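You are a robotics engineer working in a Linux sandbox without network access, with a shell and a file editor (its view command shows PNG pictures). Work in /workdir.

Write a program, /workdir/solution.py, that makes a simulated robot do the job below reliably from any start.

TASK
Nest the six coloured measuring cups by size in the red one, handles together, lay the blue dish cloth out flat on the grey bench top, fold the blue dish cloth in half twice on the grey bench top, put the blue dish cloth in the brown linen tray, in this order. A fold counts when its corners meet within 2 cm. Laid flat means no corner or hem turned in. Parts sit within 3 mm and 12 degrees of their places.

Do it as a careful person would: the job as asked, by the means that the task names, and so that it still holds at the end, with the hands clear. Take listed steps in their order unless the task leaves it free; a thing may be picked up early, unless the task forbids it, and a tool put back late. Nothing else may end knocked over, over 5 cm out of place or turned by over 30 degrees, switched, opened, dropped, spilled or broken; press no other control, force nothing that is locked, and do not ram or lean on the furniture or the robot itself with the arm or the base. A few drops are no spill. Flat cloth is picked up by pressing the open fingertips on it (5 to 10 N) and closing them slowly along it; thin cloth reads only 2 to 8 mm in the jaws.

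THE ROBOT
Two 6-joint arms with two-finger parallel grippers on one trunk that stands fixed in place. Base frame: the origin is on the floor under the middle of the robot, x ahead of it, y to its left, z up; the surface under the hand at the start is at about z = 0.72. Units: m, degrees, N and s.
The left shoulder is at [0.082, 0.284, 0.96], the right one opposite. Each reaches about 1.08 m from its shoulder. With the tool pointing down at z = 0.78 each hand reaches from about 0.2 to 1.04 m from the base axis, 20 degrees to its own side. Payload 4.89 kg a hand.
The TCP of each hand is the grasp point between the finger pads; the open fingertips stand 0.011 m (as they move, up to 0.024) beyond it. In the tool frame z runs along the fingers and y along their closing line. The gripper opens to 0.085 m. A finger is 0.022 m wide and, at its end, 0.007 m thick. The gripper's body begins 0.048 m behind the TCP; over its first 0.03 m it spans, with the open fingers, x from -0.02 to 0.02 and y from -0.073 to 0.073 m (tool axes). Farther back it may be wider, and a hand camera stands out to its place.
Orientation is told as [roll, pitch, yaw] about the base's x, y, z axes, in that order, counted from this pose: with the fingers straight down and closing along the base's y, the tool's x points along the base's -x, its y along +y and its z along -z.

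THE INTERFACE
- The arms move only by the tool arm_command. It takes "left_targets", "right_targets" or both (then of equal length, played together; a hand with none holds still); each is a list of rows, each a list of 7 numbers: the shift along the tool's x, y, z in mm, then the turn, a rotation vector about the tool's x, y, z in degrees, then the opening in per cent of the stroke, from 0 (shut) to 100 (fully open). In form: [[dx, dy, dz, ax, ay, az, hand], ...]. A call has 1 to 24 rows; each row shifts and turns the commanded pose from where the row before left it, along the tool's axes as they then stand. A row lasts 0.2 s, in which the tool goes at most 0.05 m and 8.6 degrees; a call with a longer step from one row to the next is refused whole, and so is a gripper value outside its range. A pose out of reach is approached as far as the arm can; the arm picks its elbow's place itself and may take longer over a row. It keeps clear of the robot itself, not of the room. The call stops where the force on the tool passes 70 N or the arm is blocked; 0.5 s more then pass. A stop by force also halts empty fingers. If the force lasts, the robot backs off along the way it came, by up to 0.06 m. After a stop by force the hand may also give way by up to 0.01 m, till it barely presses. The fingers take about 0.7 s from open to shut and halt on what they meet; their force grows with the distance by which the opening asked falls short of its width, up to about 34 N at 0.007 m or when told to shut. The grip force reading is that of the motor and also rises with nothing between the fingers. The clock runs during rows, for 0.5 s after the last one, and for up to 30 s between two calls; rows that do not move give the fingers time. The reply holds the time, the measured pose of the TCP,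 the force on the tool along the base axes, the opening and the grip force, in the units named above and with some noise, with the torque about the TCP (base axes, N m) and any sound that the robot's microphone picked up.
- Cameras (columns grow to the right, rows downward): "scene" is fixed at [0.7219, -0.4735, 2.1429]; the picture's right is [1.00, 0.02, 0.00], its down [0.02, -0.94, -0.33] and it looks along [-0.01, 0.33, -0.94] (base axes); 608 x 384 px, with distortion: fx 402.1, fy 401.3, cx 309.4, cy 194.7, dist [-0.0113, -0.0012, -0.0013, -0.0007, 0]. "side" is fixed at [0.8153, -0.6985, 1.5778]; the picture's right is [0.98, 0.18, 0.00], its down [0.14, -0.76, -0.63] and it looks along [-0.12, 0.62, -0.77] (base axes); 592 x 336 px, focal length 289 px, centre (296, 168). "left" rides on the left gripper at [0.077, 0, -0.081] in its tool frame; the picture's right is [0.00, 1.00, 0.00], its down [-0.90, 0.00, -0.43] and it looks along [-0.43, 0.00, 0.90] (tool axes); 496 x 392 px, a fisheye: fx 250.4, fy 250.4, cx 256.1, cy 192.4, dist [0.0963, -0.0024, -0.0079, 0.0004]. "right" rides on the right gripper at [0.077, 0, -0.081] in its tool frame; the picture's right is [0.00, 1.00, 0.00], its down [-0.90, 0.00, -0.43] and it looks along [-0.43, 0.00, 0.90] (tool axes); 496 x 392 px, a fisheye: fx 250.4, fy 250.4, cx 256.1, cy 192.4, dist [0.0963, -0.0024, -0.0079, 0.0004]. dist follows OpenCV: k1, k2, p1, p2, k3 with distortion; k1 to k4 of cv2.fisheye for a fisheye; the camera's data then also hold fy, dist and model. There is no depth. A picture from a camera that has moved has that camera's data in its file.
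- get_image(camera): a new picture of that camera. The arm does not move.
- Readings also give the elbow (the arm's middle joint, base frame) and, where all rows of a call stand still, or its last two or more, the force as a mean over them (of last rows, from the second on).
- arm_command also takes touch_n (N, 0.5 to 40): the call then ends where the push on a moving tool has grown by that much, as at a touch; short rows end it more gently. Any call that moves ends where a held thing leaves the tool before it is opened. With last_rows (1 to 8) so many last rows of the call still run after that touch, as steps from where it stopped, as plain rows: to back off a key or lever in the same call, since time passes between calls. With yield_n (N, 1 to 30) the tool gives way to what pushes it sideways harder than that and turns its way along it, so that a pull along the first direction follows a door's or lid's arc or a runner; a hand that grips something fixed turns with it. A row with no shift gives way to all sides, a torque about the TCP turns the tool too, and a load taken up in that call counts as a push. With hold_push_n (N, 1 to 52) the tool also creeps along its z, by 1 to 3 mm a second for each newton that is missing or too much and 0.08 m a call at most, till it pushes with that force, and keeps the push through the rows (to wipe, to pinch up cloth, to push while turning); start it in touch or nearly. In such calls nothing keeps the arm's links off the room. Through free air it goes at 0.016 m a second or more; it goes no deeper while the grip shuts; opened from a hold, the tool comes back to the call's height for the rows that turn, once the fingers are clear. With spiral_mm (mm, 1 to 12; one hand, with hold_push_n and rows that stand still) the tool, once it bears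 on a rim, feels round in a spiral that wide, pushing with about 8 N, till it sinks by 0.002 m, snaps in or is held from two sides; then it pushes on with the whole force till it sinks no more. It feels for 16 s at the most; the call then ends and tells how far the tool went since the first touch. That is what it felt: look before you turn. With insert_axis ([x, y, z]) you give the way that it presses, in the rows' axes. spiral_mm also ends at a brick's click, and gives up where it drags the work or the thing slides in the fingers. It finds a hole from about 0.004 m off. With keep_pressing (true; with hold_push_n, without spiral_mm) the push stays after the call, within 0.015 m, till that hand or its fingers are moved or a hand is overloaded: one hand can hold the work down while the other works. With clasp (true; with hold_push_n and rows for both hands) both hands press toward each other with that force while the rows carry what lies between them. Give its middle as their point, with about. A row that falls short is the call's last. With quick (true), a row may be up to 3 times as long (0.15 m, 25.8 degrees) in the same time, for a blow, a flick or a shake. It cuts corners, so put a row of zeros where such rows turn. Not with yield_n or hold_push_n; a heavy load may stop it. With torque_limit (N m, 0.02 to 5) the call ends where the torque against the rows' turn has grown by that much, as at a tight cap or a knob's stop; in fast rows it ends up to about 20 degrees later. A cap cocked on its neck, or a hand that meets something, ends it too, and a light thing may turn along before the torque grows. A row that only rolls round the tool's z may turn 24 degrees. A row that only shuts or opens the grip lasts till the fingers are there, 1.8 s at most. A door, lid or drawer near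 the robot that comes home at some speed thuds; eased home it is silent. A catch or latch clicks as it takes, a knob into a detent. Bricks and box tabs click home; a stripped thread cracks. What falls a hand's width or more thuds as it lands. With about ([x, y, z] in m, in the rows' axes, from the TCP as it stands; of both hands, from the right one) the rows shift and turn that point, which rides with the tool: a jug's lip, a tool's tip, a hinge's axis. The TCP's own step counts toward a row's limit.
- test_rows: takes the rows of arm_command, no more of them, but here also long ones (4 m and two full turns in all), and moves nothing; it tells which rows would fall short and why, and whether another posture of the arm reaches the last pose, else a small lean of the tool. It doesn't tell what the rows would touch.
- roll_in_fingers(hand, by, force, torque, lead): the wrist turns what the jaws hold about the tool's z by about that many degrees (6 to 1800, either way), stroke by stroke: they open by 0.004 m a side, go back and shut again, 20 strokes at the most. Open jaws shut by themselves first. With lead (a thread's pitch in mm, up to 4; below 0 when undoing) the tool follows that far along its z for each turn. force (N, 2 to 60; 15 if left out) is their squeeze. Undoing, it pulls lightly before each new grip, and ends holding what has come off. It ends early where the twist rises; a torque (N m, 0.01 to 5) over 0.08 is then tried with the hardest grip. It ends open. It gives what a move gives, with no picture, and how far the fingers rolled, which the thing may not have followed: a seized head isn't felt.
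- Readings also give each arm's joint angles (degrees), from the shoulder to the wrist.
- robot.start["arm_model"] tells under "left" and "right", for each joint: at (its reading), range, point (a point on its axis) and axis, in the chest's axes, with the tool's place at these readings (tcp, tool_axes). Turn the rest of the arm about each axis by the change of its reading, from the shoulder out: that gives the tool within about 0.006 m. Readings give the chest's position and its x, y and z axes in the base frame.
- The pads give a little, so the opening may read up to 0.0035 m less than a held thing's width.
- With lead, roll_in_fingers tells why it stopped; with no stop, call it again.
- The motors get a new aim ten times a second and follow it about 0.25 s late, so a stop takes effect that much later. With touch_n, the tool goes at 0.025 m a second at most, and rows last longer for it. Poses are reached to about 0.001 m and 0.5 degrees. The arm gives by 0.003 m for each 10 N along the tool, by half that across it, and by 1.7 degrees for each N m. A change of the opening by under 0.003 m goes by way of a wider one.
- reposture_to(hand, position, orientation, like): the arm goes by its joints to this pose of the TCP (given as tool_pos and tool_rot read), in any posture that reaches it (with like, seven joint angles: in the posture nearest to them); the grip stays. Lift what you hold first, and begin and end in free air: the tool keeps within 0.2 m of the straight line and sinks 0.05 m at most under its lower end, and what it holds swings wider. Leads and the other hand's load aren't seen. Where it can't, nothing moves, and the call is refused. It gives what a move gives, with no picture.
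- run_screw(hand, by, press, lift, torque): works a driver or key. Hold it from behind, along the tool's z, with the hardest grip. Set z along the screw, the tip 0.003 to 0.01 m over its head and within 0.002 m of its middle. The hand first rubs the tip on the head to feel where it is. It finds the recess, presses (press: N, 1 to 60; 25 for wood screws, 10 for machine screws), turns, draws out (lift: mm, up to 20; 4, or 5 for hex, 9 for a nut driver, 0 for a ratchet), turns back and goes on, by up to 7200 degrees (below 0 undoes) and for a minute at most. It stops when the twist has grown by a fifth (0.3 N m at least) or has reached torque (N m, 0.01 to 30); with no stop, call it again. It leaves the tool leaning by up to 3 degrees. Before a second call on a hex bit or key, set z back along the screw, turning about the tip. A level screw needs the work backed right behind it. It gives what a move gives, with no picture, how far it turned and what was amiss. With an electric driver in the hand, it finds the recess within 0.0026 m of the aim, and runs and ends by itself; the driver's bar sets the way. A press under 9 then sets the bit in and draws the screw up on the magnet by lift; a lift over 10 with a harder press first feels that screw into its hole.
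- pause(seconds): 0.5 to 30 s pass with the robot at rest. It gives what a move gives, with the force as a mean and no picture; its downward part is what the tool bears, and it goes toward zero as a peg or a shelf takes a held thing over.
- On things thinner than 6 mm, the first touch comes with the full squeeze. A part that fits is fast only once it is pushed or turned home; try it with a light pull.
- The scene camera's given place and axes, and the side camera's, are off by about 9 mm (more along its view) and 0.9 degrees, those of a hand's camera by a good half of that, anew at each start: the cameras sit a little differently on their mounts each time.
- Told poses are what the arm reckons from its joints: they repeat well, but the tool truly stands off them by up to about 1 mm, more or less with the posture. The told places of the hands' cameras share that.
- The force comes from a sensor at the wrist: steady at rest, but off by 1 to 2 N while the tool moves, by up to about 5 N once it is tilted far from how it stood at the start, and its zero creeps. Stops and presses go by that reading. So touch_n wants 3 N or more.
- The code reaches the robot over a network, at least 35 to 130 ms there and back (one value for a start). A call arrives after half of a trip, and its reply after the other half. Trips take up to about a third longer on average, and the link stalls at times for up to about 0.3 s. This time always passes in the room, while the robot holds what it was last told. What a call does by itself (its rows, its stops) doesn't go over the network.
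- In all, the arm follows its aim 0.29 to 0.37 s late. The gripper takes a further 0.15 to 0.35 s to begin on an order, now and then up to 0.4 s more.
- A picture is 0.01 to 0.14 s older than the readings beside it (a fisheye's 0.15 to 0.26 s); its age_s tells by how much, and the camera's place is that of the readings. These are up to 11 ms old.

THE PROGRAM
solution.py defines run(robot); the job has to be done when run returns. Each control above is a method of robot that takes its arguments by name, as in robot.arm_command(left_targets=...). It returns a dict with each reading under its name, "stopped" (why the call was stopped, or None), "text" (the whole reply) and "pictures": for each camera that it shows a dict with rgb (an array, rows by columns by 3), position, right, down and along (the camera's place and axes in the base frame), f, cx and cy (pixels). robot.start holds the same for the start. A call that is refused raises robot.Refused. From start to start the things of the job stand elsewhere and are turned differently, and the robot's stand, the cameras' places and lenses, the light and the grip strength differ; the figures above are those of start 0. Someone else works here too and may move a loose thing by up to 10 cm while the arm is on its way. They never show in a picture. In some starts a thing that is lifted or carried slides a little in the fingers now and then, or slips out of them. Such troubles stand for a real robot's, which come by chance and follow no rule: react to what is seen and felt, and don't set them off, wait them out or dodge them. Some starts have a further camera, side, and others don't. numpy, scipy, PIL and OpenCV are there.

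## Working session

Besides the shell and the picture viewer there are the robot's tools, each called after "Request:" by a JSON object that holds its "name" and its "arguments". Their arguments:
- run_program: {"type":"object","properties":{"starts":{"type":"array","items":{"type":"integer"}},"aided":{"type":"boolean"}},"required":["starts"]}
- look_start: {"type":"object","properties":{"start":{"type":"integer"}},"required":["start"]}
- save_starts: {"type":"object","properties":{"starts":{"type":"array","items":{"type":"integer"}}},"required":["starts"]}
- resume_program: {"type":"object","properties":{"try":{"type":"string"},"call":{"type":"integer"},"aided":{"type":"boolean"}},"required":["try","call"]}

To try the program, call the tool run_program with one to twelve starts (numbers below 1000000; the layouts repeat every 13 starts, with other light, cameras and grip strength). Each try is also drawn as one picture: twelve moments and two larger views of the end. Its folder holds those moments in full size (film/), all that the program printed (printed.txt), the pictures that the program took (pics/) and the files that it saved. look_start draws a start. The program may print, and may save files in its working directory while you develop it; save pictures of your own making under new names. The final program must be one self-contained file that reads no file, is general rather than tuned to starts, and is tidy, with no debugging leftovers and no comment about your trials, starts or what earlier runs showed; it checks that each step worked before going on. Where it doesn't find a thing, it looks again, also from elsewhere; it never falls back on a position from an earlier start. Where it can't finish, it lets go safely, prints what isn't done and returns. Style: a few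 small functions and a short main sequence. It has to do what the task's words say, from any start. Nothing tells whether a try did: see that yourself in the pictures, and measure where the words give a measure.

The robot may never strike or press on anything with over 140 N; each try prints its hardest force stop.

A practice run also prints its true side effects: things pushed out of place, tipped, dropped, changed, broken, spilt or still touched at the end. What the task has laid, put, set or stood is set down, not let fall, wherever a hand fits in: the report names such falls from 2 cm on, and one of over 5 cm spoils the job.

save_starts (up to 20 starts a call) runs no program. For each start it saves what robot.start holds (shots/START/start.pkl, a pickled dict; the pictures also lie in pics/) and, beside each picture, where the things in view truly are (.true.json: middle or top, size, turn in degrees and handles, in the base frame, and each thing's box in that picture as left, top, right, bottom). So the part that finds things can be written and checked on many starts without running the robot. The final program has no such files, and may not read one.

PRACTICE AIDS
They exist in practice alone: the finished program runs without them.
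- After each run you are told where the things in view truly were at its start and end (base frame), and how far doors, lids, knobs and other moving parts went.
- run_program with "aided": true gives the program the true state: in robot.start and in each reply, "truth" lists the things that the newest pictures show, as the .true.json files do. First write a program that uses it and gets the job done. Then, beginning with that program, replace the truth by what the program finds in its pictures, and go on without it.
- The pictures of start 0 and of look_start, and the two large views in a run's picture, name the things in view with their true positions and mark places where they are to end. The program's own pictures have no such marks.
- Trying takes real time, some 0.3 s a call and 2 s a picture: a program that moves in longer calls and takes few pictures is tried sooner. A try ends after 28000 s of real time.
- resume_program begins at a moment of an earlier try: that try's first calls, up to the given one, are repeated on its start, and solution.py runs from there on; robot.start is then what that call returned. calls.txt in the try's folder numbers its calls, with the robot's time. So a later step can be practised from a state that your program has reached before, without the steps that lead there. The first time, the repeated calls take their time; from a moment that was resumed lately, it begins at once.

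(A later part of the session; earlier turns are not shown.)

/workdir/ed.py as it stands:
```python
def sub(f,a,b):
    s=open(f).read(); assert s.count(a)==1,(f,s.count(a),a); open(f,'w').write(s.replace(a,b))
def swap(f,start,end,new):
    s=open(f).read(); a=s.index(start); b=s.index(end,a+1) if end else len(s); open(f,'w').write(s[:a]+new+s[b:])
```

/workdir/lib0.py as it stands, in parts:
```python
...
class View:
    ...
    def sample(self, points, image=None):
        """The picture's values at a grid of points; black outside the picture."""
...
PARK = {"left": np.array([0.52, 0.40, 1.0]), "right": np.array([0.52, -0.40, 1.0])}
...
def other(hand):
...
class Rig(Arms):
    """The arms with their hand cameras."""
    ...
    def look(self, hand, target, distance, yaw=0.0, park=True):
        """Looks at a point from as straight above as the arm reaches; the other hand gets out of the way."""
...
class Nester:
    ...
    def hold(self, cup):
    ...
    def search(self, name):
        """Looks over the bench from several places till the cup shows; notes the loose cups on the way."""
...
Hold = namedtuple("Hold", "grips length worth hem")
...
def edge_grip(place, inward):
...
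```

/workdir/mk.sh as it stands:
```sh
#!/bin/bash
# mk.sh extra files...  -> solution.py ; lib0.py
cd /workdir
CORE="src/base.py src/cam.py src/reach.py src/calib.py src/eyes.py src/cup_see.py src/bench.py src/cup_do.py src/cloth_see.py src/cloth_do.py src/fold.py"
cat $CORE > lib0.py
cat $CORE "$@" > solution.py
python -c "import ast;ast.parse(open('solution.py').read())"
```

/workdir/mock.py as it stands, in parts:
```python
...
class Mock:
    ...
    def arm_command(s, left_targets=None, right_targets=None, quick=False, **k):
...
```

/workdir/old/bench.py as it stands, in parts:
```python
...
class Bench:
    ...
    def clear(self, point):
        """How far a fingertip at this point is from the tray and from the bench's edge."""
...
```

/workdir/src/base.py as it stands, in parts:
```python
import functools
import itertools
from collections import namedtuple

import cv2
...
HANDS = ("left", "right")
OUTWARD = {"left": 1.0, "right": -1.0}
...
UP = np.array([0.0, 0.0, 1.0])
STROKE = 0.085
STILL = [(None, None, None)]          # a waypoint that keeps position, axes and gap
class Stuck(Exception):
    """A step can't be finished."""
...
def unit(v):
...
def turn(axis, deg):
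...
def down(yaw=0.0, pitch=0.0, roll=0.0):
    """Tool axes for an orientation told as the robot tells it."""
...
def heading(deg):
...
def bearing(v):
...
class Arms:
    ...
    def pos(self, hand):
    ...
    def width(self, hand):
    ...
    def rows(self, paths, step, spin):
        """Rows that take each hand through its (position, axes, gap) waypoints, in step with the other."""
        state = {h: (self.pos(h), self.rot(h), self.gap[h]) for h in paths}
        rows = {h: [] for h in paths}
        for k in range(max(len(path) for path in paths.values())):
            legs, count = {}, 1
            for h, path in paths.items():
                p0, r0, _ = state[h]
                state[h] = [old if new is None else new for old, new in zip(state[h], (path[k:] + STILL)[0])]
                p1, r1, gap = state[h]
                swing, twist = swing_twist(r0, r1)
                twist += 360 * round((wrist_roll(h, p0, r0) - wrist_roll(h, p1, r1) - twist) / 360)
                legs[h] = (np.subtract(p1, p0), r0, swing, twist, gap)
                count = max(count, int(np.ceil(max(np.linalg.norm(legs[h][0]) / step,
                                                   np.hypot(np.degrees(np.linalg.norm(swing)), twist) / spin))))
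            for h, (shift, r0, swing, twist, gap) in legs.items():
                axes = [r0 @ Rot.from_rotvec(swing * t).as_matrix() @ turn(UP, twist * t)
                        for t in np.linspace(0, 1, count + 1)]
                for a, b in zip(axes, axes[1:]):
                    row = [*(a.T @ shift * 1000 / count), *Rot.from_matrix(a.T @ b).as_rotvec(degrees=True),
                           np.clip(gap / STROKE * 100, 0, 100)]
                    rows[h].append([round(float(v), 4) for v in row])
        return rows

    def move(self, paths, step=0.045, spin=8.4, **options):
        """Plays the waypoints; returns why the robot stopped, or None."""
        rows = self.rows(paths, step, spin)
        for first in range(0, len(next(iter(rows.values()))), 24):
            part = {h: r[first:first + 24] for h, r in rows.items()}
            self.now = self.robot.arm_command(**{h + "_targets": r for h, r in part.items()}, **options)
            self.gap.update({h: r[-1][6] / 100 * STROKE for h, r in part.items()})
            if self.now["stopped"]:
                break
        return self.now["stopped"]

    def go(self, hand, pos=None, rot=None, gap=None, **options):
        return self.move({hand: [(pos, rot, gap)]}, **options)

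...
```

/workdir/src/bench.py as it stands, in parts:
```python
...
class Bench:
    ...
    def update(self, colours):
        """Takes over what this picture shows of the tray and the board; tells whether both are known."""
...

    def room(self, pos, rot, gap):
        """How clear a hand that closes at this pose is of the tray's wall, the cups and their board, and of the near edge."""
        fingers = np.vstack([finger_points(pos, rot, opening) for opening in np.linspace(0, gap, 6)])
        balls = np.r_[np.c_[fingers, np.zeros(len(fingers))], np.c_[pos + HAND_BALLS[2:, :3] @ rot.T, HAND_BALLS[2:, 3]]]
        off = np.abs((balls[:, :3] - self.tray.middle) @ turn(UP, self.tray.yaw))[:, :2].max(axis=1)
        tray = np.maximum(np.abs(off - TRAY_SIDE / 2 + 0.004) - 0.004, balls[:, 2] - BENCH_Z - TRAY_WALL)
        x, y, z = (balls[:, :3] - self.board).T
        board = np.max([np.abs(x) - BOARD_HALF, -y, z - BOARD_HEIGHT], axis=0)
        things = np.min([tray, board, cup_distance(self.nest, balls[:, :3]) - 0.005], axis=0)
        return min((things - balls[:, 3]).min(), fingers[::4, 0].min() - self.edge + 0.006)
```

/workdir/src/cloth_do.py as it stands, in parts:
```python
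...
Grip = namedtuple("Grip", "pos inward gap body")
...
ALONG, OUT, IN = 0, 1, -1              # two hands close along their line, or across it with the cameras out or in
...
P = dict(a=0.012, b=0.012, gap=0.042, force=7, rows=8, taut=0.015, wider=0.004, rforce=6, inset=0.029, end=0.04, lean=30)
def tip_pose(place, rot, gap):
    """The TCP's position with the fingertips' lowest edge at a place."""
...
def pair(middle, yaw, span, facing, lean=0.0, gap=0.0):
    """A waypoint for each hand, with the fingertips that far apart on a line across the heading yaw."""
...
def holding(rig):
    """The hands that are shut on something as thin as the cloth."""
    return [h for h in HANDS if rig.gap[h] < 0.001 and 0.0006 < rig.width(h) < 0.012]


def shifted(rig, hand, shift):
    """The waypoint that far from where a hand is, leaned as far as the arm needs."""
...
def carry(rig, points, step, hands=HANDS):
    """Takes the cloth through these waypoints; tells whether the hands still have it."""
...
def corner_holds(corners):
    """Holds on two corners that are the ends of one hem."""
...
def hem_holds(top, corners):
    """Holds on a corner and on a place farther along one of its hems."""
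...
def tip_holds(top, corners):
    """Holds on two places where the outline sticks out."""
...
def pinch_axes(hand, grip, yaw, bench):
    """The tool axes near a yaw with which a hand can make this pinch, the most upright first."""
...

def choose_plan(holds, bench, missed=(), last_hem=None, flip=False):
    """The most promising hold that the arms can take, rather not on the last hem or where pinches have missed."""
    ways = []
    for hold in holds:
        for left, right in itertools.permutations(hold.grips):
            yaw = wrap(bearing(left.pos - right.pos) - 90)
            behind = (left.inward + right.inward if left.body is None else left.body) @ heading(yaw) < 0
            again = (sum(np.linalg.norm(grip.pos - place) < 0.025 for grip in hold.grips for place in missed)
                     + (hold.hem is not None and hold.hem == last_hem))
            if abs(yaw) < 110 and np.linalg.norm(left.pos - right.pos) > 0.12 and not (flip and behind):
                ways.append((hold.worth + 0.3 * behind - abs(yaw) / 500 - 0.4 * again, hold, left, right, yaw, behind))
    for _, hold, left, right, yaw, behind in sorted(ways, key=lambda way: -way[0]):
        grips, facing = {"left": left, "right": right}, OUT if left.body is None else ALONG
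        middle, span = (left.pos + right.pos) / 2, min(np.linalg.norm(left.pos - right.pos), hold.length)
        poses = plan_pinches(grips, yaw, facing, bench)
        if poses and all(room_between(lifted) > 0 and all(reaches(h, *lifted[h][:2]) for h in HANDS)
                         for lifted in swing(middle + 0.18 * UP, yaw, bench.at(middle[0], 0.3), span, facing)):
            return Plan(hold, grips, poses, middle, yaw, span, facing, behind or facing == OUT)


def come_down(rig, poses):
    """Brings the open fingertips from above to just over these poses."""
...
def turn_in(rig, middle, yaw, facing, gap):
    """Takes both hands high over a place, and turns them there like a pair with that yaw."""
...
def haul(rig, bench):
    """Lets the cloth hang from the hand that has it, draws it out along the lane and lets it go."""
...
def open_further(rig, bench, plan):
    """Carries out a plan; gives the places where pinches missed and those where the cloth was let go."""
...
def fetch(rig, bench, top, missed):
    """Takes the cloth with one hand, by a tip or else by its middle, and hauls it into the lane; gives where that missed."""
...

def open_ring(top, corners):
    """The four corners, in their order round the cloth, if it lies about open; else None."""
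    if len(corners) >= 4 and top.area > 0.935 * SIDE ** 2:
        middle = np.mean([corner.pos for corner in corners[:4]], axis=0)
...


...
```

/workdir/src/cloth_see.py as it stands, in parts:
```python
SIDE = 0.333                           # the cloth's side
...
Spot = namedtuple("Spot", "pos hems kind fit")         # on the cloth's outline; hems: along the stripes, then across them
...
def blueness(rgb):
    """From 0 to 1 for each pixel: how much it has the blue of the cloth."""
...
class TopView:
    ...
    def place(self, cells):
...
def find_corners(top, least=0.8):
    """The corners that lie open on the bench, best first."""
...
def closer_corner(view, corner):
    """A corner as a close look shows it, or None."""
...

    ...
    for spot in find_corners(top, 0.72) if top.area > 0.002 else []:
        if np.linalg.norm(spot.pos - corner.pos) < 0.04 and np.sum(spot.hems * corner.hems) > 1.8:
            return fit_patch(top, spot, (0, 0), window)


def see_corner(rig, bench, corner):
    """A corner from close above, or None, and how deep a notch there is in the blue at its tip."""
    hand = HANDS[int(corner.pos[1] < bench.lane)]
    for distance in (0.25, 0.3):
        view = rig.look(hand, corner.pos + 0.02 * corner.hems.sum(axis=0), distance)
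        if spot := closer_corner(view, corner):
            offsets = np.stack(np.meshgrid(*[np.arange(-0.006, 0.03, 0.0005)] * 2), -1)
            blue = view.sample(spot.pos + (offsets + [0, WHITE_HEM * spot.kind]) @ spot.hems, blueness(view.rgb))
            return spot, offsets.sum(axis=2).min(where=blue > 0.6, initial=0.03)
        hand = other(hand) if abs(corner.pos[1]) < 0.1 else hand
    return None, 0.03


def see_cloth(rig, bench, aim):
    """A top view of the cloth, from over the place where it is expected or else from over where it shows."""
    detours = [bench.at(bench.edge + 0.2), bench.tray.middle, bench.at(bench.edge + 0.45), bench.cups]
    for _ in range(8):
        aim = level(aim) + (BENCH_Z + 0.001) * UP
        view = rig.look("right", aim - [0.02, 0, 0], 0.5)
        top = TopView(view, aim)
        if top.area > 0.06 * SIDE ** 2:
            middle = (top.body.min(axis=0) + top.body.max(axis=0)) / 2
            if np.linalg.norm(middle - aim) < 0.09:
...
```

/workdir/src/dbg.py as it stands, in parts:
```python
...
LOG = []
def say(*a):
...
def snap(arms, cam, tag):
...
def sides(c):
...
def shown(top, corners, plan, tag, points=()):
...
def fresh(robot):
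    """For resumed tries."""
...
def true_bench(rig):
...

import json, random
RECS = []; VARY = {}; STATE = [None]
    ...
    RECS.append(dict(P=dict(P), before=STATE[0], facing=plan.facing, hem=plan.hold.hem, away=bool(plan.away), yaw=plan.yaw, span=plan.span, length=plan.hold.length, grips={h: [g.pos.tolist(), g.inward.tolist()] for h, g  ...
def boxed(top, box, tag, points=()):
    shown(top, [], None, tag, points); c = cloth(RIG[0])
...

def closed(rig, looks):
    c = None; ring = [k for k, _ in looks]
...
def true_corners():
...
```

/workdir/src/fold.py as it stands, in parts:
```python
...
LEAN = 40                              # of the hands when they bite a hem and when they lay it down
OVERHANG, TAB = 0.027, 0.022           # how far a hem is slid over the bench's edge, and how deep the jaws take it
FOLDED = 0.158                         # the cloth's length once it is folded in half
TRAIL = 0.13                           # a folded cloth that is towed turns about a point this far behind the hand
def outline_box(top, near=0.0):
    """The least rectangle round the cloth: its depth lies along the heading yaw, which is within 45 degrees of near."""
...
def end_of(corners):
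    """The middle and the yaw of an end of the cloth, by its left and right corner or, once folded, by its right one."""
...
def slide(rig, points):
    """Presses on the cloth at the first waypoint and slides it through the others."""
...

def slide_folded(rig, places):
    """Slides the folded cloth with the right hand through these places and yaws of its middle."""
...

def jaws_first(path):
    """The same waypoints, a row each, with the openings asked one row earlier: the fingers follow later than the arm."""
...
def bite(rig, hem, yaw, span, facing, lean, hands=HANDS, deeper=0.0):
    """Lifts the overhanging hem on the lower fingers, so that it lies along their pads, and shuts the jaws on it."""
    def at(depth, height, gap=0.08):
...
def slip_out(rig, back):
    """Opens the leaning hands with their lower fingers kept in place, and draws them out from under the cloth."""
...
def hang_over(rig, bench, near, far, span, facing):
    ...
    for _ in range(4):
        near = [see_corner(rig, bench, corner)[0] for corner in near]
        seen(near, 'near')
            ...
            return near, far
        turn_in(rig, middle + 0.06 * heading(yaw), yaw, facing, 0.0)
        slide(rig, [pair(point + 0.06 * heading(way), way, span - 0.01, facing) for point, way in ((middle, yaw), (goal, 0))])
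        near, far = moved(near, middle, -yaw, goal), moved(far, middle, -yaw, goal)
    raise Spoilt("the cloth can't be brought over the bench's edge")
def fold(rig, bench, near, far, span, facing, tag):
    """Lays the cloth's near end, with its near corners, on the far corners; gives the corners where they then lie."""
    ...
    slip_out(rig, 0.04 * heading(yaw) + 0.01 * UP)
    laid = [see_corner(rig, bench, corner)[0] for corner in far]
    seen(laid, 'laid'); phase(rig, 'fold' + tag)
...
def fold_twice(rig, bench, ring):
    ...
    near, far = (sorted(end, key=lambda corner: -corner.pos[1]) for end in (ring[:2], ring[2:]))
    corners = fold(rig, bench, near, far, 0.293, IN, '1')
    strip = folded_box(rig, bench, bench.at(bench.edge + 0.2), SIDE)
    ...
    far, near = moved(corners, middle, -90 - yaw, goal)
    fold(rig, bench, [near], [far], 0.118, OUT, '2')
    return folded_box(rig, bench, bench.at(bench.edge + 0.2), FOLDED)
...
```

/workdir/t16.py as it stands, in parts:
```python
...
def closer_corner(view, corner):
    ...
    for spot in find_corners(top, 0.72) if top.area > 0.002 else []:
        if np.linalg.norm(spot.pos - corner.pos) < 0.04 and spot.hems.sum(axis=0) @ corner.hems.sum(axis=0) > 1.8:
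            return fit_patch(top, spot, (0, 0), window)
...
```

```bash
cd /workdir; cp -r src old/src_ctx6; cat > e1.py <<'E'
from ed import *
# ---- base: resume after a release stop
sub('src/base.py','import itertools\n','import itertools\nimport re\n')
swap('src/base.py','''        """Rows that take each hand through''','''        for k in range(max(len''','''        """Rows that take each hand through its (position, axes, gap) waypoints, in step, and the waypoint of each row."""
        state = {h: (self.pos(h), self.rot(h), self.gap[h]) for h in paths}
        rows, marks = {h: [] for h in paths}, []
''')
sub('src/base.py','''                    rows[h].append([round(float(v), 4) for v in row])
        return rows
''','''                    rows[h].append([round(float(v), 4) for v in row])
            marks += [k] * count
        return rows, marks
''')
swap('src/base.py','''        """Plays the waypoints;''','''    def go(self''','''        """Plays the waypoints; returns why the robot stopped, or None. What leaves an opening hand is no reason to stop."""
        rows, marks = self.rows(paths, step, spin)
        for first in range(0, len(marks), 24):
            part = {h: r[first:first + 24] for h, r in rows.items()}
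            self.now = self.robot.arm_command(**{h + "_targets": r for h, r in part.items()}, **options)
            self.gap.update({h: r[-1][6] / 100 * STROKE for h, r in part.items()})
            left = re.search(r"row (\\d+) \\((\\w+) hand\\): the held thing left", self.now["stopped"] or "")
            if left and self.gap.get(left[2], 0) > 0.001:
                done = marks[min(first + max(int(left[1]) - 1, 0), len(marks) - 1)]
                return self.move({h: path[done:] or STILL for h, path in paths.items()}, step, spin, **options)
            if self.now["stopped"]:
                break
        return self.now["stopped"]

''')
# ---- cloth_see
sub('src/cloth_see.py','np.sum(spot.hems * corner.hems) > 1.8','spot.hems.sum(axis=0) @ corner.hems.sum(axis=0) > 1.8')
swap('src/cloth_see.py','def see_corner(','def see_cloth(','''def see_corner(rig, bench, corner):
    """A corner from close above, or None."""
    hand = bench.nearer_hand(corner.pos)
    for distance in (0.25, 0.3):
        if spot := closer_corner(rig.look(hand, corner.pos + 0.02 * corner.hems.sum(axis=0), distance), corner):
            return spot
        hand = other(hand) if abs(corner.pos[1]) < 0.1 else hand


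def quarter_points(view, corner):
    """The points of the open cloth in the quarter that has this corner. Its white is a little warmer than the bench's grey."""
    points = corner.pos + np.stack(np.meshgrid(*[np.arange(-0.03, 0.17, 0.001)] * 2), -1) @ corner.hems
    logs = np.log(cv2.GaussianBlur(view.rgb.astype(np.float32), (0, 0), 0.8) + 6)
    warmth, blue = view.sample(points, logs[..., 0] - logs[..., 2]), view.sample(points, blueness(view.rgb)) > 0.5
    white = (np.abs(warmth - np.percentile(warmth[55:130, 55:130], 90)) < 0.028) & (ndimage.distance_transform_edt(~blue) < 14)
    square = np.ones((5, 5), np.uint8)
    cloth = cv2.morphologyEx(cv2.morphologyEx((blue | white).astype(np.uint8), cv2.MORPH_CLOSE, square), cv2.MORPH_OPEN, square)
    labels = ndimage.label(cloth)[0]
    return points[labels == 1 + np.bincount(labels.ravel(), minlength=2)[1:].argmax()]


''')
sub('src/bench.py','''    def room(self''','''    def nearer_hand(self, place):
        return HANDS[int(place[1] < self.lane)]

    def room(self''')
# ---- cloth_do
sub('src/cloth_do.py','0.0006 < rig.width(h) < 0.012','0.0006 < rig.width(h) < 0.022')
sub('src/cloth_do.py','def choose_plan(holds, bench, missed=(), last_hem=None, flip=False):','def choose_plan(holds, bench, missed, released, last_hem):')
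sub('src/cloth_do.py','rather not on the last hem or where pinches have missed','rather not one like the last or where pinches have missed')
sub('src/cloth_do.py','''                     + (hold.hem is not None and hold.hem == last_hem))''','''                     + all(any(np.linalg.norm(grip.pos - place) < 0.07 for place in released) for grip in hold.grips)
                     + (hold.hem is not None and hold.hem == last_hem))''')
sub('src/cloth_do.py',' > 0.12 and not (flip and behind):',' > 0.12:')
swap('src/cloth_do.py','\n\ndef open_ring(',None,'')
# ---- fold
sub('src/fold.py','near = [see_corner(rig, bench, corner)[0] for corner in near]','near = [see_corner(rig, bench, corner) for corner in near]')
sub('src/fold.py','laid = [see_corner(rig, bench, corner)[0] for corner in far]','laid = [see_corner(rig, bench, corner) for corner in far]')
sub('src/fold.py','''        turn_in(rig, middle + 0.06 * heading(yaw), yaw, facing, 0.0)
        slide(rig, [pair(point + 0.06 * heading(way), way, span - 0.01, facing) for point, way in ((middle, yaw), (goal, 0))])
''','''        slide_end(rig, middle, yaw, goal, 0.06, span, facing)
''')
sub('src/fold.py','''def slide_folded(''','''def slide_end(rig, middle, yaw, goal, inset, span=HEM_SPAN, facing=IN):
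    """Slides the cloth with both hands, pressing that far ahead of the middle of one end, till this lies square at the goal."""
    turn_in(rig, middle + inset * heading(yaw), yaw, facing, 0.0)
    slide(rig, [pair(point + inset * heading(way), way, span - 0.01, facing) for point, way in ((middle, yaw), (goal, 0))])


def slide_folded(''')
sub('src/fold.py','FOLDED = 0.158 ','HEM_SPAN, STRIP_SPAN = 0.293, 0.118    # between the hands on an end of the open cloth, and of the cloth folded once\nFOLDED = 0.158 ')
sub('src/fold.py','far, 0.293, IN','far, HEM_SPAN, IN'); sub('src/fold.py','[far], 0.118, OUT','[far], STRIP_SPAN, OUT')
open('src/flat.py','w').write('''

Fault = namedtuple("Fault", "pos inward depth")       # where the cloth's outline may be a fold, and how much is missing there


def box_corners(box):
    """The near left, near right, far right and far left corner of a box."""
    hems = [np.array([a * heading(box.yaw), b * heading(box.yaw + 90)]) for a, b in ((1, -1), (1, 1), (-1, 1), (-1, -1))]
    return [Spot(box.middle - np.array([box.depth, box.width]) / 2 @ both, both, None, 0) for both in hems]


def short_chords(body, box):
    """Both ends of the lines across the cloth that are too short."""
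    for yaw, station in itertools.product((box.yaw, box.yaw + 90), np.linspace(-0.135, 0.135, 5)):
        along, across, _ = ((body - box.middle) @ turn(UP, yaw)).T
        chord = along[np.abs(across - station) < 0.004]
        low, high = chord.min(initial=0), chord.max(initial=0)
        CH.append(int(1000 * (high - low)))
        if high - low < SIDE - 0.0115:
            for end, way in ((low, 1), (high, -1)):
                yield Fault(box.middle + turn(UP, yaw) @ [end, station, 0], way * heading(yaw), SIDE - high + low)


def survey(rig, bench, box):
    """Looks closely at the four quarters of the open cloth; gives its corners and the places where it may be turned in."""
    ring, tips, body = [], [], []
    for corner in box_corners(box):
        view = rig.look(bench.nearer_hand(corner.pos), corner.pos + 0.04 * corner.hems.sum(axis=0), 0.27)
        body.append(quarter_points(view, corner))
        corner = closer_corner(view, corner) or corner
        offsets, inward = (body[-1] - corner.pos) @ corner.hems.T, unit(corner.hems.sum(axis=0))
        ring.append(corner._replace(pos=corner.pos + offsets[offsets.max(axis=1) < 0.065].min(axis=0, initial=0.03) @ corner.hems))
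        depth = ((body[-1] - corner.pos) @ inward).min(initial=0.06)
        tips.append(Fault(corner.pos + depth * inward, inward, max(depth, 0.01 * (corner.kind is None))))
    kinds = [corner.kind for corner in ring]
    least = 0.0092 if kinds.count(0) == kinds.count(1) == 2 else 0.005
    CH.clear()
    faults = list(short_chords(np.vstack(body), box)) + [tip for tip in tips if tip.depth > least]
    surveyed(rig, ring, tips, faults)
    return ring, faults


def stroke_out(rig, bench, fault):
    """Pins the cloth with one finger and strokes outward with the other, which turns back what lies folded on top."""
    pin, hand = fault.pos + (min(fault.depth, 0.045) + 0.018) * fault.inward, bench.nearer_hand(fault.pos)
    for stroke in (STROKE, 0.07, 0.055):
        for _, (_, rot, _) in pinch_axes(hand, Grip(pin, fault.inward, stroke, fault.inward), -45 * OUTWARD[hand], bench):
            path = [(tip_pose(pin - gap / 2 * fault.inward, rot, gap), rot, gap) for gap in np.linspace(0, stroke, 13)]
            rig.go(other(hand), PARK[other(hand)], down())
            come_down(rig, {hand: path[0]})
            rig.move({hand: STILL * 4 + jaws_first([(pos + 0.006 * UP, rot, gap) for pos, rot, gap in path])}, hold_push_n=6)
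            say('stroke', hand, fault.pos[:2].round(3), round(bearing(fault.inward)), stroke, rig.width(hand), rig.now['time_s'])
            return rig.move({hand: [shifted(rig, hand, 0.1 * UP)]})
    say('nostroke', fault.pos)


def turn_over(rig, bench, ring):
    """Bites the near hem at the bench's edge, lets the cloth hang and lays it out with its other face up."""
    hem = bench.at(bench.edge - OVERHANG)
    slide_end(rig, *end_of(ring[:2]), hem, 0.06)
    turn_in(rig, hem + 0.1 * heading(0), 0, IN, 0.065)
    path = [(0.04, 0.06, 25), (0.07, 0.2, 10), (0.05, 0.37, 0), (-0.04, 0.36, 0), (-0.04, 0.27, 0), (0.11, 0.18, -15),
            (0.23, 0.06, -LEAN), *[(0.28, 0.011, -LEAN)] * 3]
    if bite(rig, hem, 0, HEM_SPAN, IN, P["lean"]) and carry(
            rig, [pair(bench.at(bench.edge + x, height), 0, HEM_SPAN, IN, lean) for x, height, lean in path], 0.03):
        slip_out(rig, 0.04 * heading(0) + 0.01 * UP)
    else:
        haul(rig, bench)
    say('FLIPPED', rig.now['time_s'])


def lies_open(top, least):
    box = outline_box(top)
    return top.area > least * SIDE ** 2 and box.filled > 0.87 and max(box.depth, box.width) < SIDE + 0.035


def touch_up(rig, bench, top):
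    """Strokes out what is turned in, on either face of the open cloth; gives its corners if that makes it flat."""
    left, turns = np.inf, 0
    for _ in range(16):
        box = outline_box(top)
        shown(top, [], None, 'open')
        if top.body[:, 0].min() < bench.edge + 0.016:
            slide_end(rig, *end_of(box_corners(box)[:1:-1]), bench.at(bench.edge + SIDE + 0.03), -0.06)
        else:
            ring, faults = survey(rig, bench, box)
            missing = sum(fault.depth for fault in faults)
            if not faults:
                return ring
            if missing < 0.75 * left:
                left = missing
                for fault in sorted(faults, key=lambda fault: -fault.pos[1]):
                    stroke_out(rig, bench, fault)
            elif turns < 3:
                left, turns = np.inf, turns + 1
                turn_over(rig, bench, ring)
            else:
                return None
        top = see_cloth(rig, bench, bench.at(bench.edge + 0.2))
        if not lies_open(top, 0.8):
            return None


def lay_flat(rig, bench):
    """Hangs and lays the cloth, by ever better holds, till it lies flat; gives its corners."""
    missed, released, hem, best = [], [], None, 0
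    for _ in range(24):
        top = see_cloth(rig, bench, bench.at(bench.edge + 0.22))
        if lies_open(top, 0.935 if top.area > 1.02 * best else 0.8):
            if ring := touch_up(rig, bench, top):
                return ring
            top, best = see_cloth(rig, bench, bench.at(bench.edge + 0.22)), 0
        best = max(best, top.area)
        # A hem that has just been let go of may lie rolled over, and its fold then looks like the hem itself.
        corners = [c._replace(fit=c.fit - 0.05 * any(np.linalg.norm(c.pos - p) < 0.1 for p in released)) for c in find_corners(top)]
        plan = choose_plan([*corner_holds(corners), *hem_holds(top, corners), *tip_holds(top, corners)], bench, missed, released, hem)
        shown(top, corners, plan, 'p')
        failed, released = open_further(rig, bench, plan) if plan else (fetch(rig, bench, top, missed), [])
        missed, hem = (missed + failed, hem) if failed else ([], plan and plan.hold.hem)
    raise Stuck("the cloth isn't laid flat")
''')
sub('mk.sh','src/fold.py"','src/fold.py src/flat.py"')
swap('src/dbg.py','import json, random','def boxed(','')
swap('src/dbg.py','def closed(','ORDER = ','''CH = []
def surveyed(rig, ring, tips, faults):
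    if true_corners() is None: return
    oc, c = true_corners()
    say('CLOSE #%d' % (len(LOG) - 4), rig.now['time_s'], sides(c), c['top_z'], CH[:5], CH[5:],
        *['%s%d:%d' % ('-bw'[0 if k.kind is None else k.kind + 1], t.depth * 1414, 1000 * np.linalg.norm((oc - k.pos)[:, :2], axis=1).min()) for k, t in zip(ring, tips)], len(faults))
''')
E
python e1.py; cat mock.py; cat src/expM.py
```

```text
"""Kinematic smoke test: mock.py START [flat] -- runs solution.py on a fake robot with a planar picture of the start."""
import sys, os, pickle, json, glob, runpy
sys.path.insert(0, '/workdir')
from lib0 import *
n = int(sys.argv[1]); mode = sys.argv[2] if len(sys.argv) > 2 else 'heap'
S = pickle.load(open(f'/workdir/shots/{n}/start.pkl', 'rb'))
T = {}
for f in glob.glob(f'/workdir/shots/{n}/pics/*.true.json'):
    for t in json.load(open(f))['things']: T[t['name']] = t
class Refused(Exception): pass
class Mock:
    Refused = Refused
    def __init__(s):
        s.start = dict(S, mock=True); s.start['truth'] = list(T.values()); s.now = {k: v for k, v in S.items() if k != 'pictures'}; s.calls = 0
        s.pose = {h: [np.array(S[h + '_tool_pos']), down(*np.array(S[h + '_tool_rot'])[::-1])] for h in HANDS}
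    def reply(s, **k):
        s.calls += 1
        if s.calls > 1500: raise SystemExit('too many calls')
        for h in HANDS:
            s.now[h + '_tool_pos'] = s.pose[h][0].tolist(); s.now[h + '_tool_rot'] = Rot.from_matrix(s.pose[h][1] @ DOWN).as_euler('xyz', degrees=True).tolist()
        return {**s.now, 'stopped': None, 'text': '', 'pictures': {}, 'truth': s.start['truth'], **k}
    def arm_command(s, left_targets=None, right_targets=None, quick=False, **k):
        assert set(k) <= {'touch_n', 'hold_push_n', 'last_rows', 'yield_n', 'spiral_mm', 'keep_pressing', 'about', 'insert_axis'}, k
        R = {h: r for h, r in zip(HANDS, (left_targets, right_targets)) if r is not None}
        assert len({len(r) for r in R.values()}) == 1 and 1 <= len(next(iter(R.values()))) <= 24
        json.dumps(R); json.dumps(k)
        for i in range(len(next(iter(R.values())))):
            for h, rows in R.items():
                r = np.array(rows[i]); f = 3 if quick else 1
                assert np.linalg.norm(r[:3]) <= 50 * f and np.linalg.norm(r[3:6]) <= 8.6 * f and 0 <= r[6] <= 100, r
                p, m = s.pose[h]; s.pose[h] = [p + m @ r[:3] / 1000, m @ Rot.from_rotvec(r[3:6], degrees=True).as_matrix()]
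                s.now[h + '_finger_gap'] = max(r[6] / 100 * 0.0852, 0.002)
                j = list(s.now[h + '_joint angles']); j[-1] -= OUTWARD[h] * r[5]; s.now[h + '_joint angles'] = j
                if abs(j[-1]) > 178 and False or abs(wrist_roll(h, *s.pose[h])) > 175: print('roll', s.calls, h)
                if stretch(h, *s.pose[h]) > 0.815: print('reach', s.calls, h, s.pose[h][0].round(3), round(stretch(h, *s.pose[h]), 3))
            if room_between(s.pose) < 0: print('crowd', s.calls, round(room_between(s.pose), 3), [s.pose[h][0].round(2) for h in HANDS])
            s.now['time_s'] += 0.2
        s.now['time_s'] += 0.6
        return s.reply()
    def pause(s, seconds): return s.reply()
    def get_image(s, camera):
        p = dict(S['pictures'][camera])
        if camera in HANDS:
            mount = find_mount(p)[0] if camera not in MOUNT else MOUNT[camera]; MOUNT[camera] = mount
            v = View(p); v.pos, v.axes = mounted(*s.pose[camera], mount)
            h, w = v.rgb.shape[:2]; pts = v.on_plane(np.stack(np.meshgrid(np.arange(w), np.arange(h)), -1), 0.73)
            im = View(S['pictures']['side' if 'side' in S['pictures'] else 'scene']).sample(pts)
            if mode == 'flat':
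                c = np.array(T['blue dish cloth']['centre']); u = (pts - c) @ heading(3) + SIDE / 2; t = (pts - c) @ heading(93) + SIDE / 2
                inside = (u > 0) & (u < SIDE) & (t > 0) & (t < SIDE); b = stripes(t)[..., None]
                im[inside] = (b * [48, 79, 130] + (1 - b) * 150)[inside]
            p['rgb'] = im
        return {'pictures': {camera: p}, 'truth': s.start['truth']}
MOUNT = {}
os.makedirs('/tmp/mock', exist_ok=True); os.chdir('/tmp/mock'); os.system('rm -f /tmp/mock/*')
m = Mock(); runpy.run_path('/workdir/solution.py')['run'](m); print('calls', m.calls, 'time', round(m.now['time_s']))
def run(robot):
    rig = Rig(robot); bench = true_bench(rig)
    top = see_cloth(rig, bench, bench.at(0.66)); ring = open_ring(top, find_corners(top))
    G = run.__globals__
    G['see_corner'] = lambda rig, bench, c: (rig.look(HANDS[int(c.pos[1] < bench.lane)], c.pos, 0.25) and c, 0)
    G['closer_corner'] = lambda view, c: c
    G['folded_box'] = lambda rig, bench, aim, width, near=0: rig.look('right', aim, 0.5) and Box(aim, 0, 0.17, 0.16, 1)
    put_in_tray(rig, bench, fold_twice(rig, bench, ring))
```

```bash
cd /workdir; cat > src/expJ.py <<'E'
def run(robot):
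    rig = Rig(robot) if robot.start.get('mock') else fresh(robot); bench = true_bench(rig)
    top = see_cloth(rig, bench, bench.at(0.66)); ring, faults = survey(rig, bench, outline_box(top))
    P['inset'] = 0.022
    a, b = ring[:2]; way = unit(b.pos - a.pos); inward = turn(UP, 90) @ way
    hold = Hold((edge_grip(a.pos + 0.02 * way, inward), edge_grip(b.pos - 0.02 * way, inward)), 0.29, 1, 0)
    plan = choose_plan([hold], bench, [], [], None); say(plan.yaw, plan.away)
    open_further(rig, bench, plan)
    top = see_cloth(rig, bench, bench.at(0.66)); ring, faults = survey(rig, bench, outline_box(top))
    snap(rig, 'side', 'rolled')
    if robot.start.get('mock'):
        for f in [Fault(k.pos, unit(k.hems.sum(0)), 0.012) for k in ring] + [Fault(ring[0].pos + 0.1 * h, g, 0.016) for h, g in (ring[0].hems, ring[0].hems[::-1])]: stroke_out(rig, bench, f)
        slide_end(rig, *end_of(box_corners(outline_box(top))[:1:-1]), bench.at(bench.edge + SIDE + 0.03), -0.06)
    else:
        ring = touch_up(rig, bench, top)
    if ring:
        turn_over(rig, bench, ring)
        touch_up(rig, bench, see_cloth(rig, bench, bench.at(0.66)))
E
./mk.sh src/dbg.py src/expJ.py && for s in 8 6 4; do python mock.py $s flat | sort | uniq -c | head -20; done; cut -c1-200 /tmp/mock/out.txt
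```

```text
      1 calls 61 time 175
      1 calls 61 time 172
      1 calls 60 time 174
CLOSE #2 16.0 [178, 101, 32, 223] 0.779 [339, 337, 338, 337, 339] [332, 333, 345, 335, 336] w2:148 b0:190 b0:162 w1:193 0
3.0348 True
pinch {'left': (0.002, np.float64(0.7503)), 'right': (0.002, np.float64(0.7503))} 24.2 None
CLOSE #8 52.8 [178, 101, 32, 223] 0.779 [339, 337, 338, 337, 339] [333, 333, 345, 335, 336] w2:149 b0:191 b1:163 w1:193 0
pic 12 rolled side 52.8 ([[0.771, -0.133, 0.721], [0.848, -0.199, 0.721], [0.855, -0.168, 0.724], [0.787, 0.044, 0.721]], 0.23, 0.779)
stroke left [0.637, 0.05] -41 0.085 0.0852 62.6
stroke right [0.655, -0.285] 48 0.085 0.0852 74.6
nostroke [0.9964, -0.2665, 0.722]
stroke left [0.98, 0.066] -133 0.085 0.0852 86.0
stroke left [0.737, 0.056] -86 0.085 0.0852 95.2
stroke right [0.644, -0.05] 4 0.085 0.0852 107.2
TAB #13 shut  [2.0, 2.0]
FLIPPED 157.2
SEE 0 #15 open t 162.2 area 0.998 [] ('open', 0.23, [178, 101, 32, 223], 0.779) None
CLOSE #16 174.2 [178, 101, 32, 223] 0.779 [339, 337, 338, 337, 339] [333, 333, 345, 336, 336] w2:149 b0:190 b0:162 w1:193 0
```

Request:
{"name": "resume_program", "arguments": {"try": "008_start8", "call": 42, "aided": true}}

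```text
start 8: the program ran to its end; ended at 341 s after 96 calls; force stops 0; side effects: none; picture: runs/044_start8/film.png
truly, at the start (base frame, m): orange nesting cup middle [0.727, 0.342, 0.76], turned -90.0 degrees; yellow nesting cup middle [0.509, 0.376, 0.76], turned -108.0 degrees; green nesting cup middle [0.874, 0.315, 0.748], turned -17.0 degrees; blue nesting cup middle [0.623, 0.336, 0.76], turned -90.0 degrees; purple nesting cup middle [0.552, 0.186, 0.76], turned 148.0 degrees; blue dish cloth middle [0.712, -0.09, 0.744], its own corners [[0.659, -0.12, 0.721], [0.708, -0.211, 0.721], [0.734, -0.145, 0.721], [0.715, 0.06, 0.721]], 23% lying open; grey bench top top [0.789, -0.04, 0.72], turned -90.0 degrees; linen tray top [0.728, -0.39, 0.725], turned -75.0 degrees; drying board middle [0.644, 0.295, 0.726], turned -90.0 degrees; red nesting cup middle [0.675, 0.245, 0.76], turned 90.0 degrees; brown linen tray middle [0.728, -0.39, 0.735], turned -75.0 degrees
truly, at the end (base frame, m): orange nesting cup middle [0.727, 0.342, 0.76], turned -90.0 degrees; yellow nesting cup middle [0.509, 0.376, 0.76], turned -108.0 degrees; green nesting cup middle [0.874, 0.315, 0.748], turned -17.0 degrees; blue nesting cup middle [0.623, 0.336, 0.76], turned -90.0 degrees; purple nesting cup middle [0.552, 0.186, 0.76], turned 148.0 degrees; blue dish cloth middle [0.639, -0.043, 0.721], its own corners [[0.808, -0.21, 0.721], [0.472, -0.209, 0.721], [0.472, 0.128, 0.721], [0.809, 0.12, 0.721]], 100% lying open; grey bench top top [0.789, -0.04, 0.72], turned -90.0 degrees; linen tray top [0.728, -0.39, 0.725], turned -75.0 degrees; red nesting cup middle [0.675, 0.245, 0.76], turned 90.0 degrees; drying board middle [0.644,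 0.295, 0.726], turned -90.0 degrees; brown linen tray middle [0.728, -0.39, 0.735], turned -75.0 degrees
```

```bash
cd /workdir; sed 's/np.float64//g' runs/044_start8/out.txt | cut -c1-210; python tops.py view/a.png 1.0 'p,open' runs/044_start8
```

```text
CLOSE #3 142.2 [328, 327, 333, 330] 0.733 [331, 334, 336, 335, 336] [323, 329, 354, 332, 331] w0:2 w6:7 b0:1 b4:3 0
1.1097 True
pinch {'left': (0.0048, (0.7455)), 'right': (0.0024, (0.7457))} 159.5 None
CLOSE #8 188.1 [337, 327, 328, 321] 0.738 [323, 335, 335, 335, 321] [330, 329, 342, 334, 333] b4:3 b0:0 w14:7 w13:7 2
SEE 0 #11 open t 188.1 area 0.963 [] ('open', 1.0, [337, 327, 328, 321], 0.738) None
CLOSE #12 200.1 [337, 327, 328, 321] 0.738 [323, 335, 335, 333, 320] [329, 329, 331, 335, 333] b5:3 b1:0 w14:7 w13:6 4
stroke left [0.858, 0.11] -136 0.085 0.0853 209.1
stroke left [0.853, 0.088] -180 0.085 0.0853 223.9
stroke left [0.532, 0.086] 0 0.085 0.0856 234.3
stroke right [0.86, -0.204] 137 0.085 0.0856 247.4
SEE 1 #17 open t 253.8 area 0.973 [] ('open', 0.99, [335, 333, 336, 330], 0.73) None
CLOSE #18 268.2 [335, 333, 336, 330] 0.73 [336, 337, 337, 334, 335] [334, 333, 333, 335, 332] b4:2 b0:2 w1:3 w0:3 0
TAB #22 shut  L1 s  28 off   1 side   8 z  39 | L4 s  21 off   0 side   4 z  33 | [2.0, 1.6]
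FLIPPED 310.4
SEE 2 #23 open t 314.0 area 0.940 [] ('open', 0.99, [328, 326, 336, 323], 0.731) None
SEE 3 #24 open t 327.8 area 0.978 [] ('open', 1.0, [330, 336, 337, 337], 0.728) None
CLOSE #25 340.5 [330, 336, 337, 337] 0.728 [335, 336, 337, 336, 335] [332, 335, 358, 336, 337] w0:2 w3:3 b0:1 b3:2 0
```

View /workdir/view/a.png

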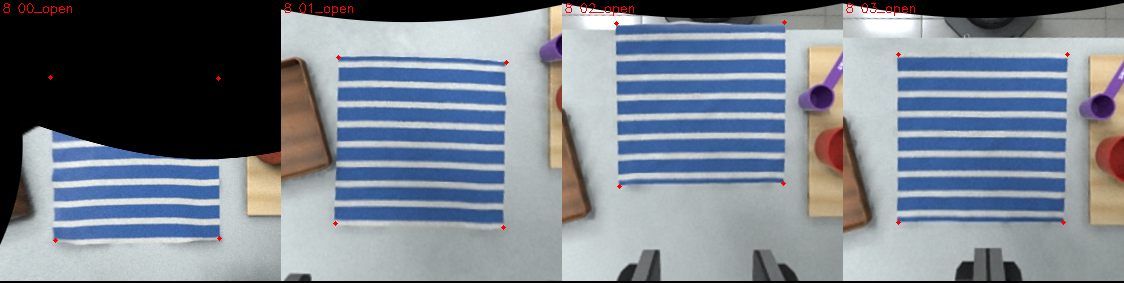

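```bash
cd /workdir; cat src/cup_see.py | sed -n 1,60p; cat src/calib.py | head -30
```

```text
Kind = namedtuple("Kind", "radius hue spread vivid pale")   # least saturation: as a rule, and under glare
CUPS = {"red": Kind(0.043, 4, 15, 0.42, 0.22), "orange": Kind(0.039, 31, 15, 0.68, 0.48),
        "yellow": Kind(0.035, 59, 14, 0.58, 0.26), "green": Kind(0.031, 110, 34, 0.3, 0.15),
        "blue": Kind(0.027, 220, 28, 0.3, 0.18), "purple": Kind(0.023, 284, 36, 0.19, 0.11)}
CUP_HEIGHT, WALL, TAPER, NEST_STEP = 0.056, 0.003, 0.004, 0.004
HANDLE = np.array([0.098, 0.009, 0.003])               # reach from the cup's axis, half width, thickness
Cup = namedtuple("Cup", "name rim axes nested fit", defaults=(False, 0))   # axes: x along the handle, z out of the mouth
ROUND = np.stack([heading(a) for a in np.arange(3.75, 360, 7.5)])


def ramp(x, width):
    return np.clip(x / width + 0.5, 0, 1)


class Colours:
    """Hue, saturation and light of a picture, with its colour cast taken out."""

    def __init__(self, view):
        self.view = view
        self.rgb = cv2.GaussianBlur(view.rgb.astype(np.float32), (0, 0), 0.7) + 6
        self.light = np.log(self.rgb).mean(axis=2)
        tint = np.log(self.rgb) - self.light[..., None]
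        pale = (np.abs(tint).max(axis=2) < 0.2) & (self.light > np.median(self.light) - 0.5)
        red, green, blue = np.moveaxis(tint - (np.median(tint[pale], axis=0) if pale.any() else 0), 2, 0)
        chroma = red - (green + blue) / 2 + 0.866j * (green - blue)
        self.hue, self.vivid = np.angle(chroma, deg=True), np.abs(chroma)
        self.black = ramp(np.percentile(self.light, 80) - 0.6 - self.light, 0.2) * ramp(0.25 - self.vivid, 0.1)
        self.like = functools.cache(self.like)

    def like(self, hue, spread, vivid):
        return ramp(spread - np.abs(wrap(self.hue - hue)), spread / 2) * ramp(self.vivid - vivid, vivid / 2)

    def own(self, kind):
        return self.like(kind.hue, kind.spread, kind.vivid)

    def tinge(self, kind):
        return self.like(kind.hue, kind.spread, kind.pale)


def cup_parts(cup):
    """Points that span the cup's body, and its handle."""
    ring = ROUND[::2] * CUPS[cup.name].radius
    foot = ring if cup.nested else ring - TAPER * ROUND[::2] - CUP_HEIGHT * UP
    tab = np.array([[x, y, z] for x in (ring[0, 0], HANDLE[0]) for y in (-HANDLE[1], HANDLE[1]) for z in (0, -HANDLE[2])])
    return [cup.rim + part @ cup.axes.T for part in (np.vstack([ring, foot]), tab)]


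def silhouette(view, cup, shrink=1):
    """A picture with 1 on the cup's body and 2 on its handle."""
    canvas = np.zeros(np.array(view.rgb.shape[:2]) // shrink, np.uint8)
    for label, part in enumerate(cup_parts(cup), 1):
        cv2.fillConvexPoly(canvas, cv2.convexHull((view.pixels(part) * 8 / shrink).astype(np.int32)), label, shift=3)
    return canvas


def cup_outline(cup, eye):
    """The cup's edges as seen from the eye, in its own frame: points, ways along and into it, and which are the mouth's."""
    radius = CUPS[cup.name].radius


CAMERA_AT = np.array([0.077, 0.0, -0.081])
CAMERA_AXES = Rot.from_euler("xz", [-25.5, 90], degrees=True).as_matrix()
PAD_EDGES = [((11, 44.6, 8.9), (11, 48.6, 8.9), (0, 0, -1), 4),       # ends (mm, tool frame), inward, points
             ((6, 42.75, 11.1), (-6, 42.75, 11.1), (0, 1, 0), 6),
             ((-9.6, 42.6, 4), (-9.7, 42.6, -20), (1, 0, 0), 10),
             ((11, 50, 7.5), (11, 50, 5.5), (0, -1, 0), 3)]


def mounted(pos, rot, mount):
    """Place and axes of a hand camera for a tool pose and the camera's offset on its mount."""
    return pos + rot @ (CAMERA_AT + mount[:3]), rot @ Rot.from_rotvec(mount[3:]).as_matrix() @ CAMERA_AXES


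def value_at(image, uv):
    return ndimage.map_coordinates(image, [uv[..., 1], uv[..., 0]], order=1, mode="nearest")


def pad_outline():
    """Points on the outline of the open finger pads, with the directions along it and into the pad."""
    points, along, inward = [], [], []
    for side in (np.array([1, 1, 1]), np.array([1, -1, 1])):
        for a, b, inside, count in PAD_EDGES:
            points.append(np.linspace(a, b, count) * side / 1000)
            along.append(np.tile(unit(np.subtract(b, a)) * side, (count, 1)))
            inward.append(np.tile(inside * side, (count, 1)))
    return np.vstack(points), np.vstack(along), np.vstack(inward)
```

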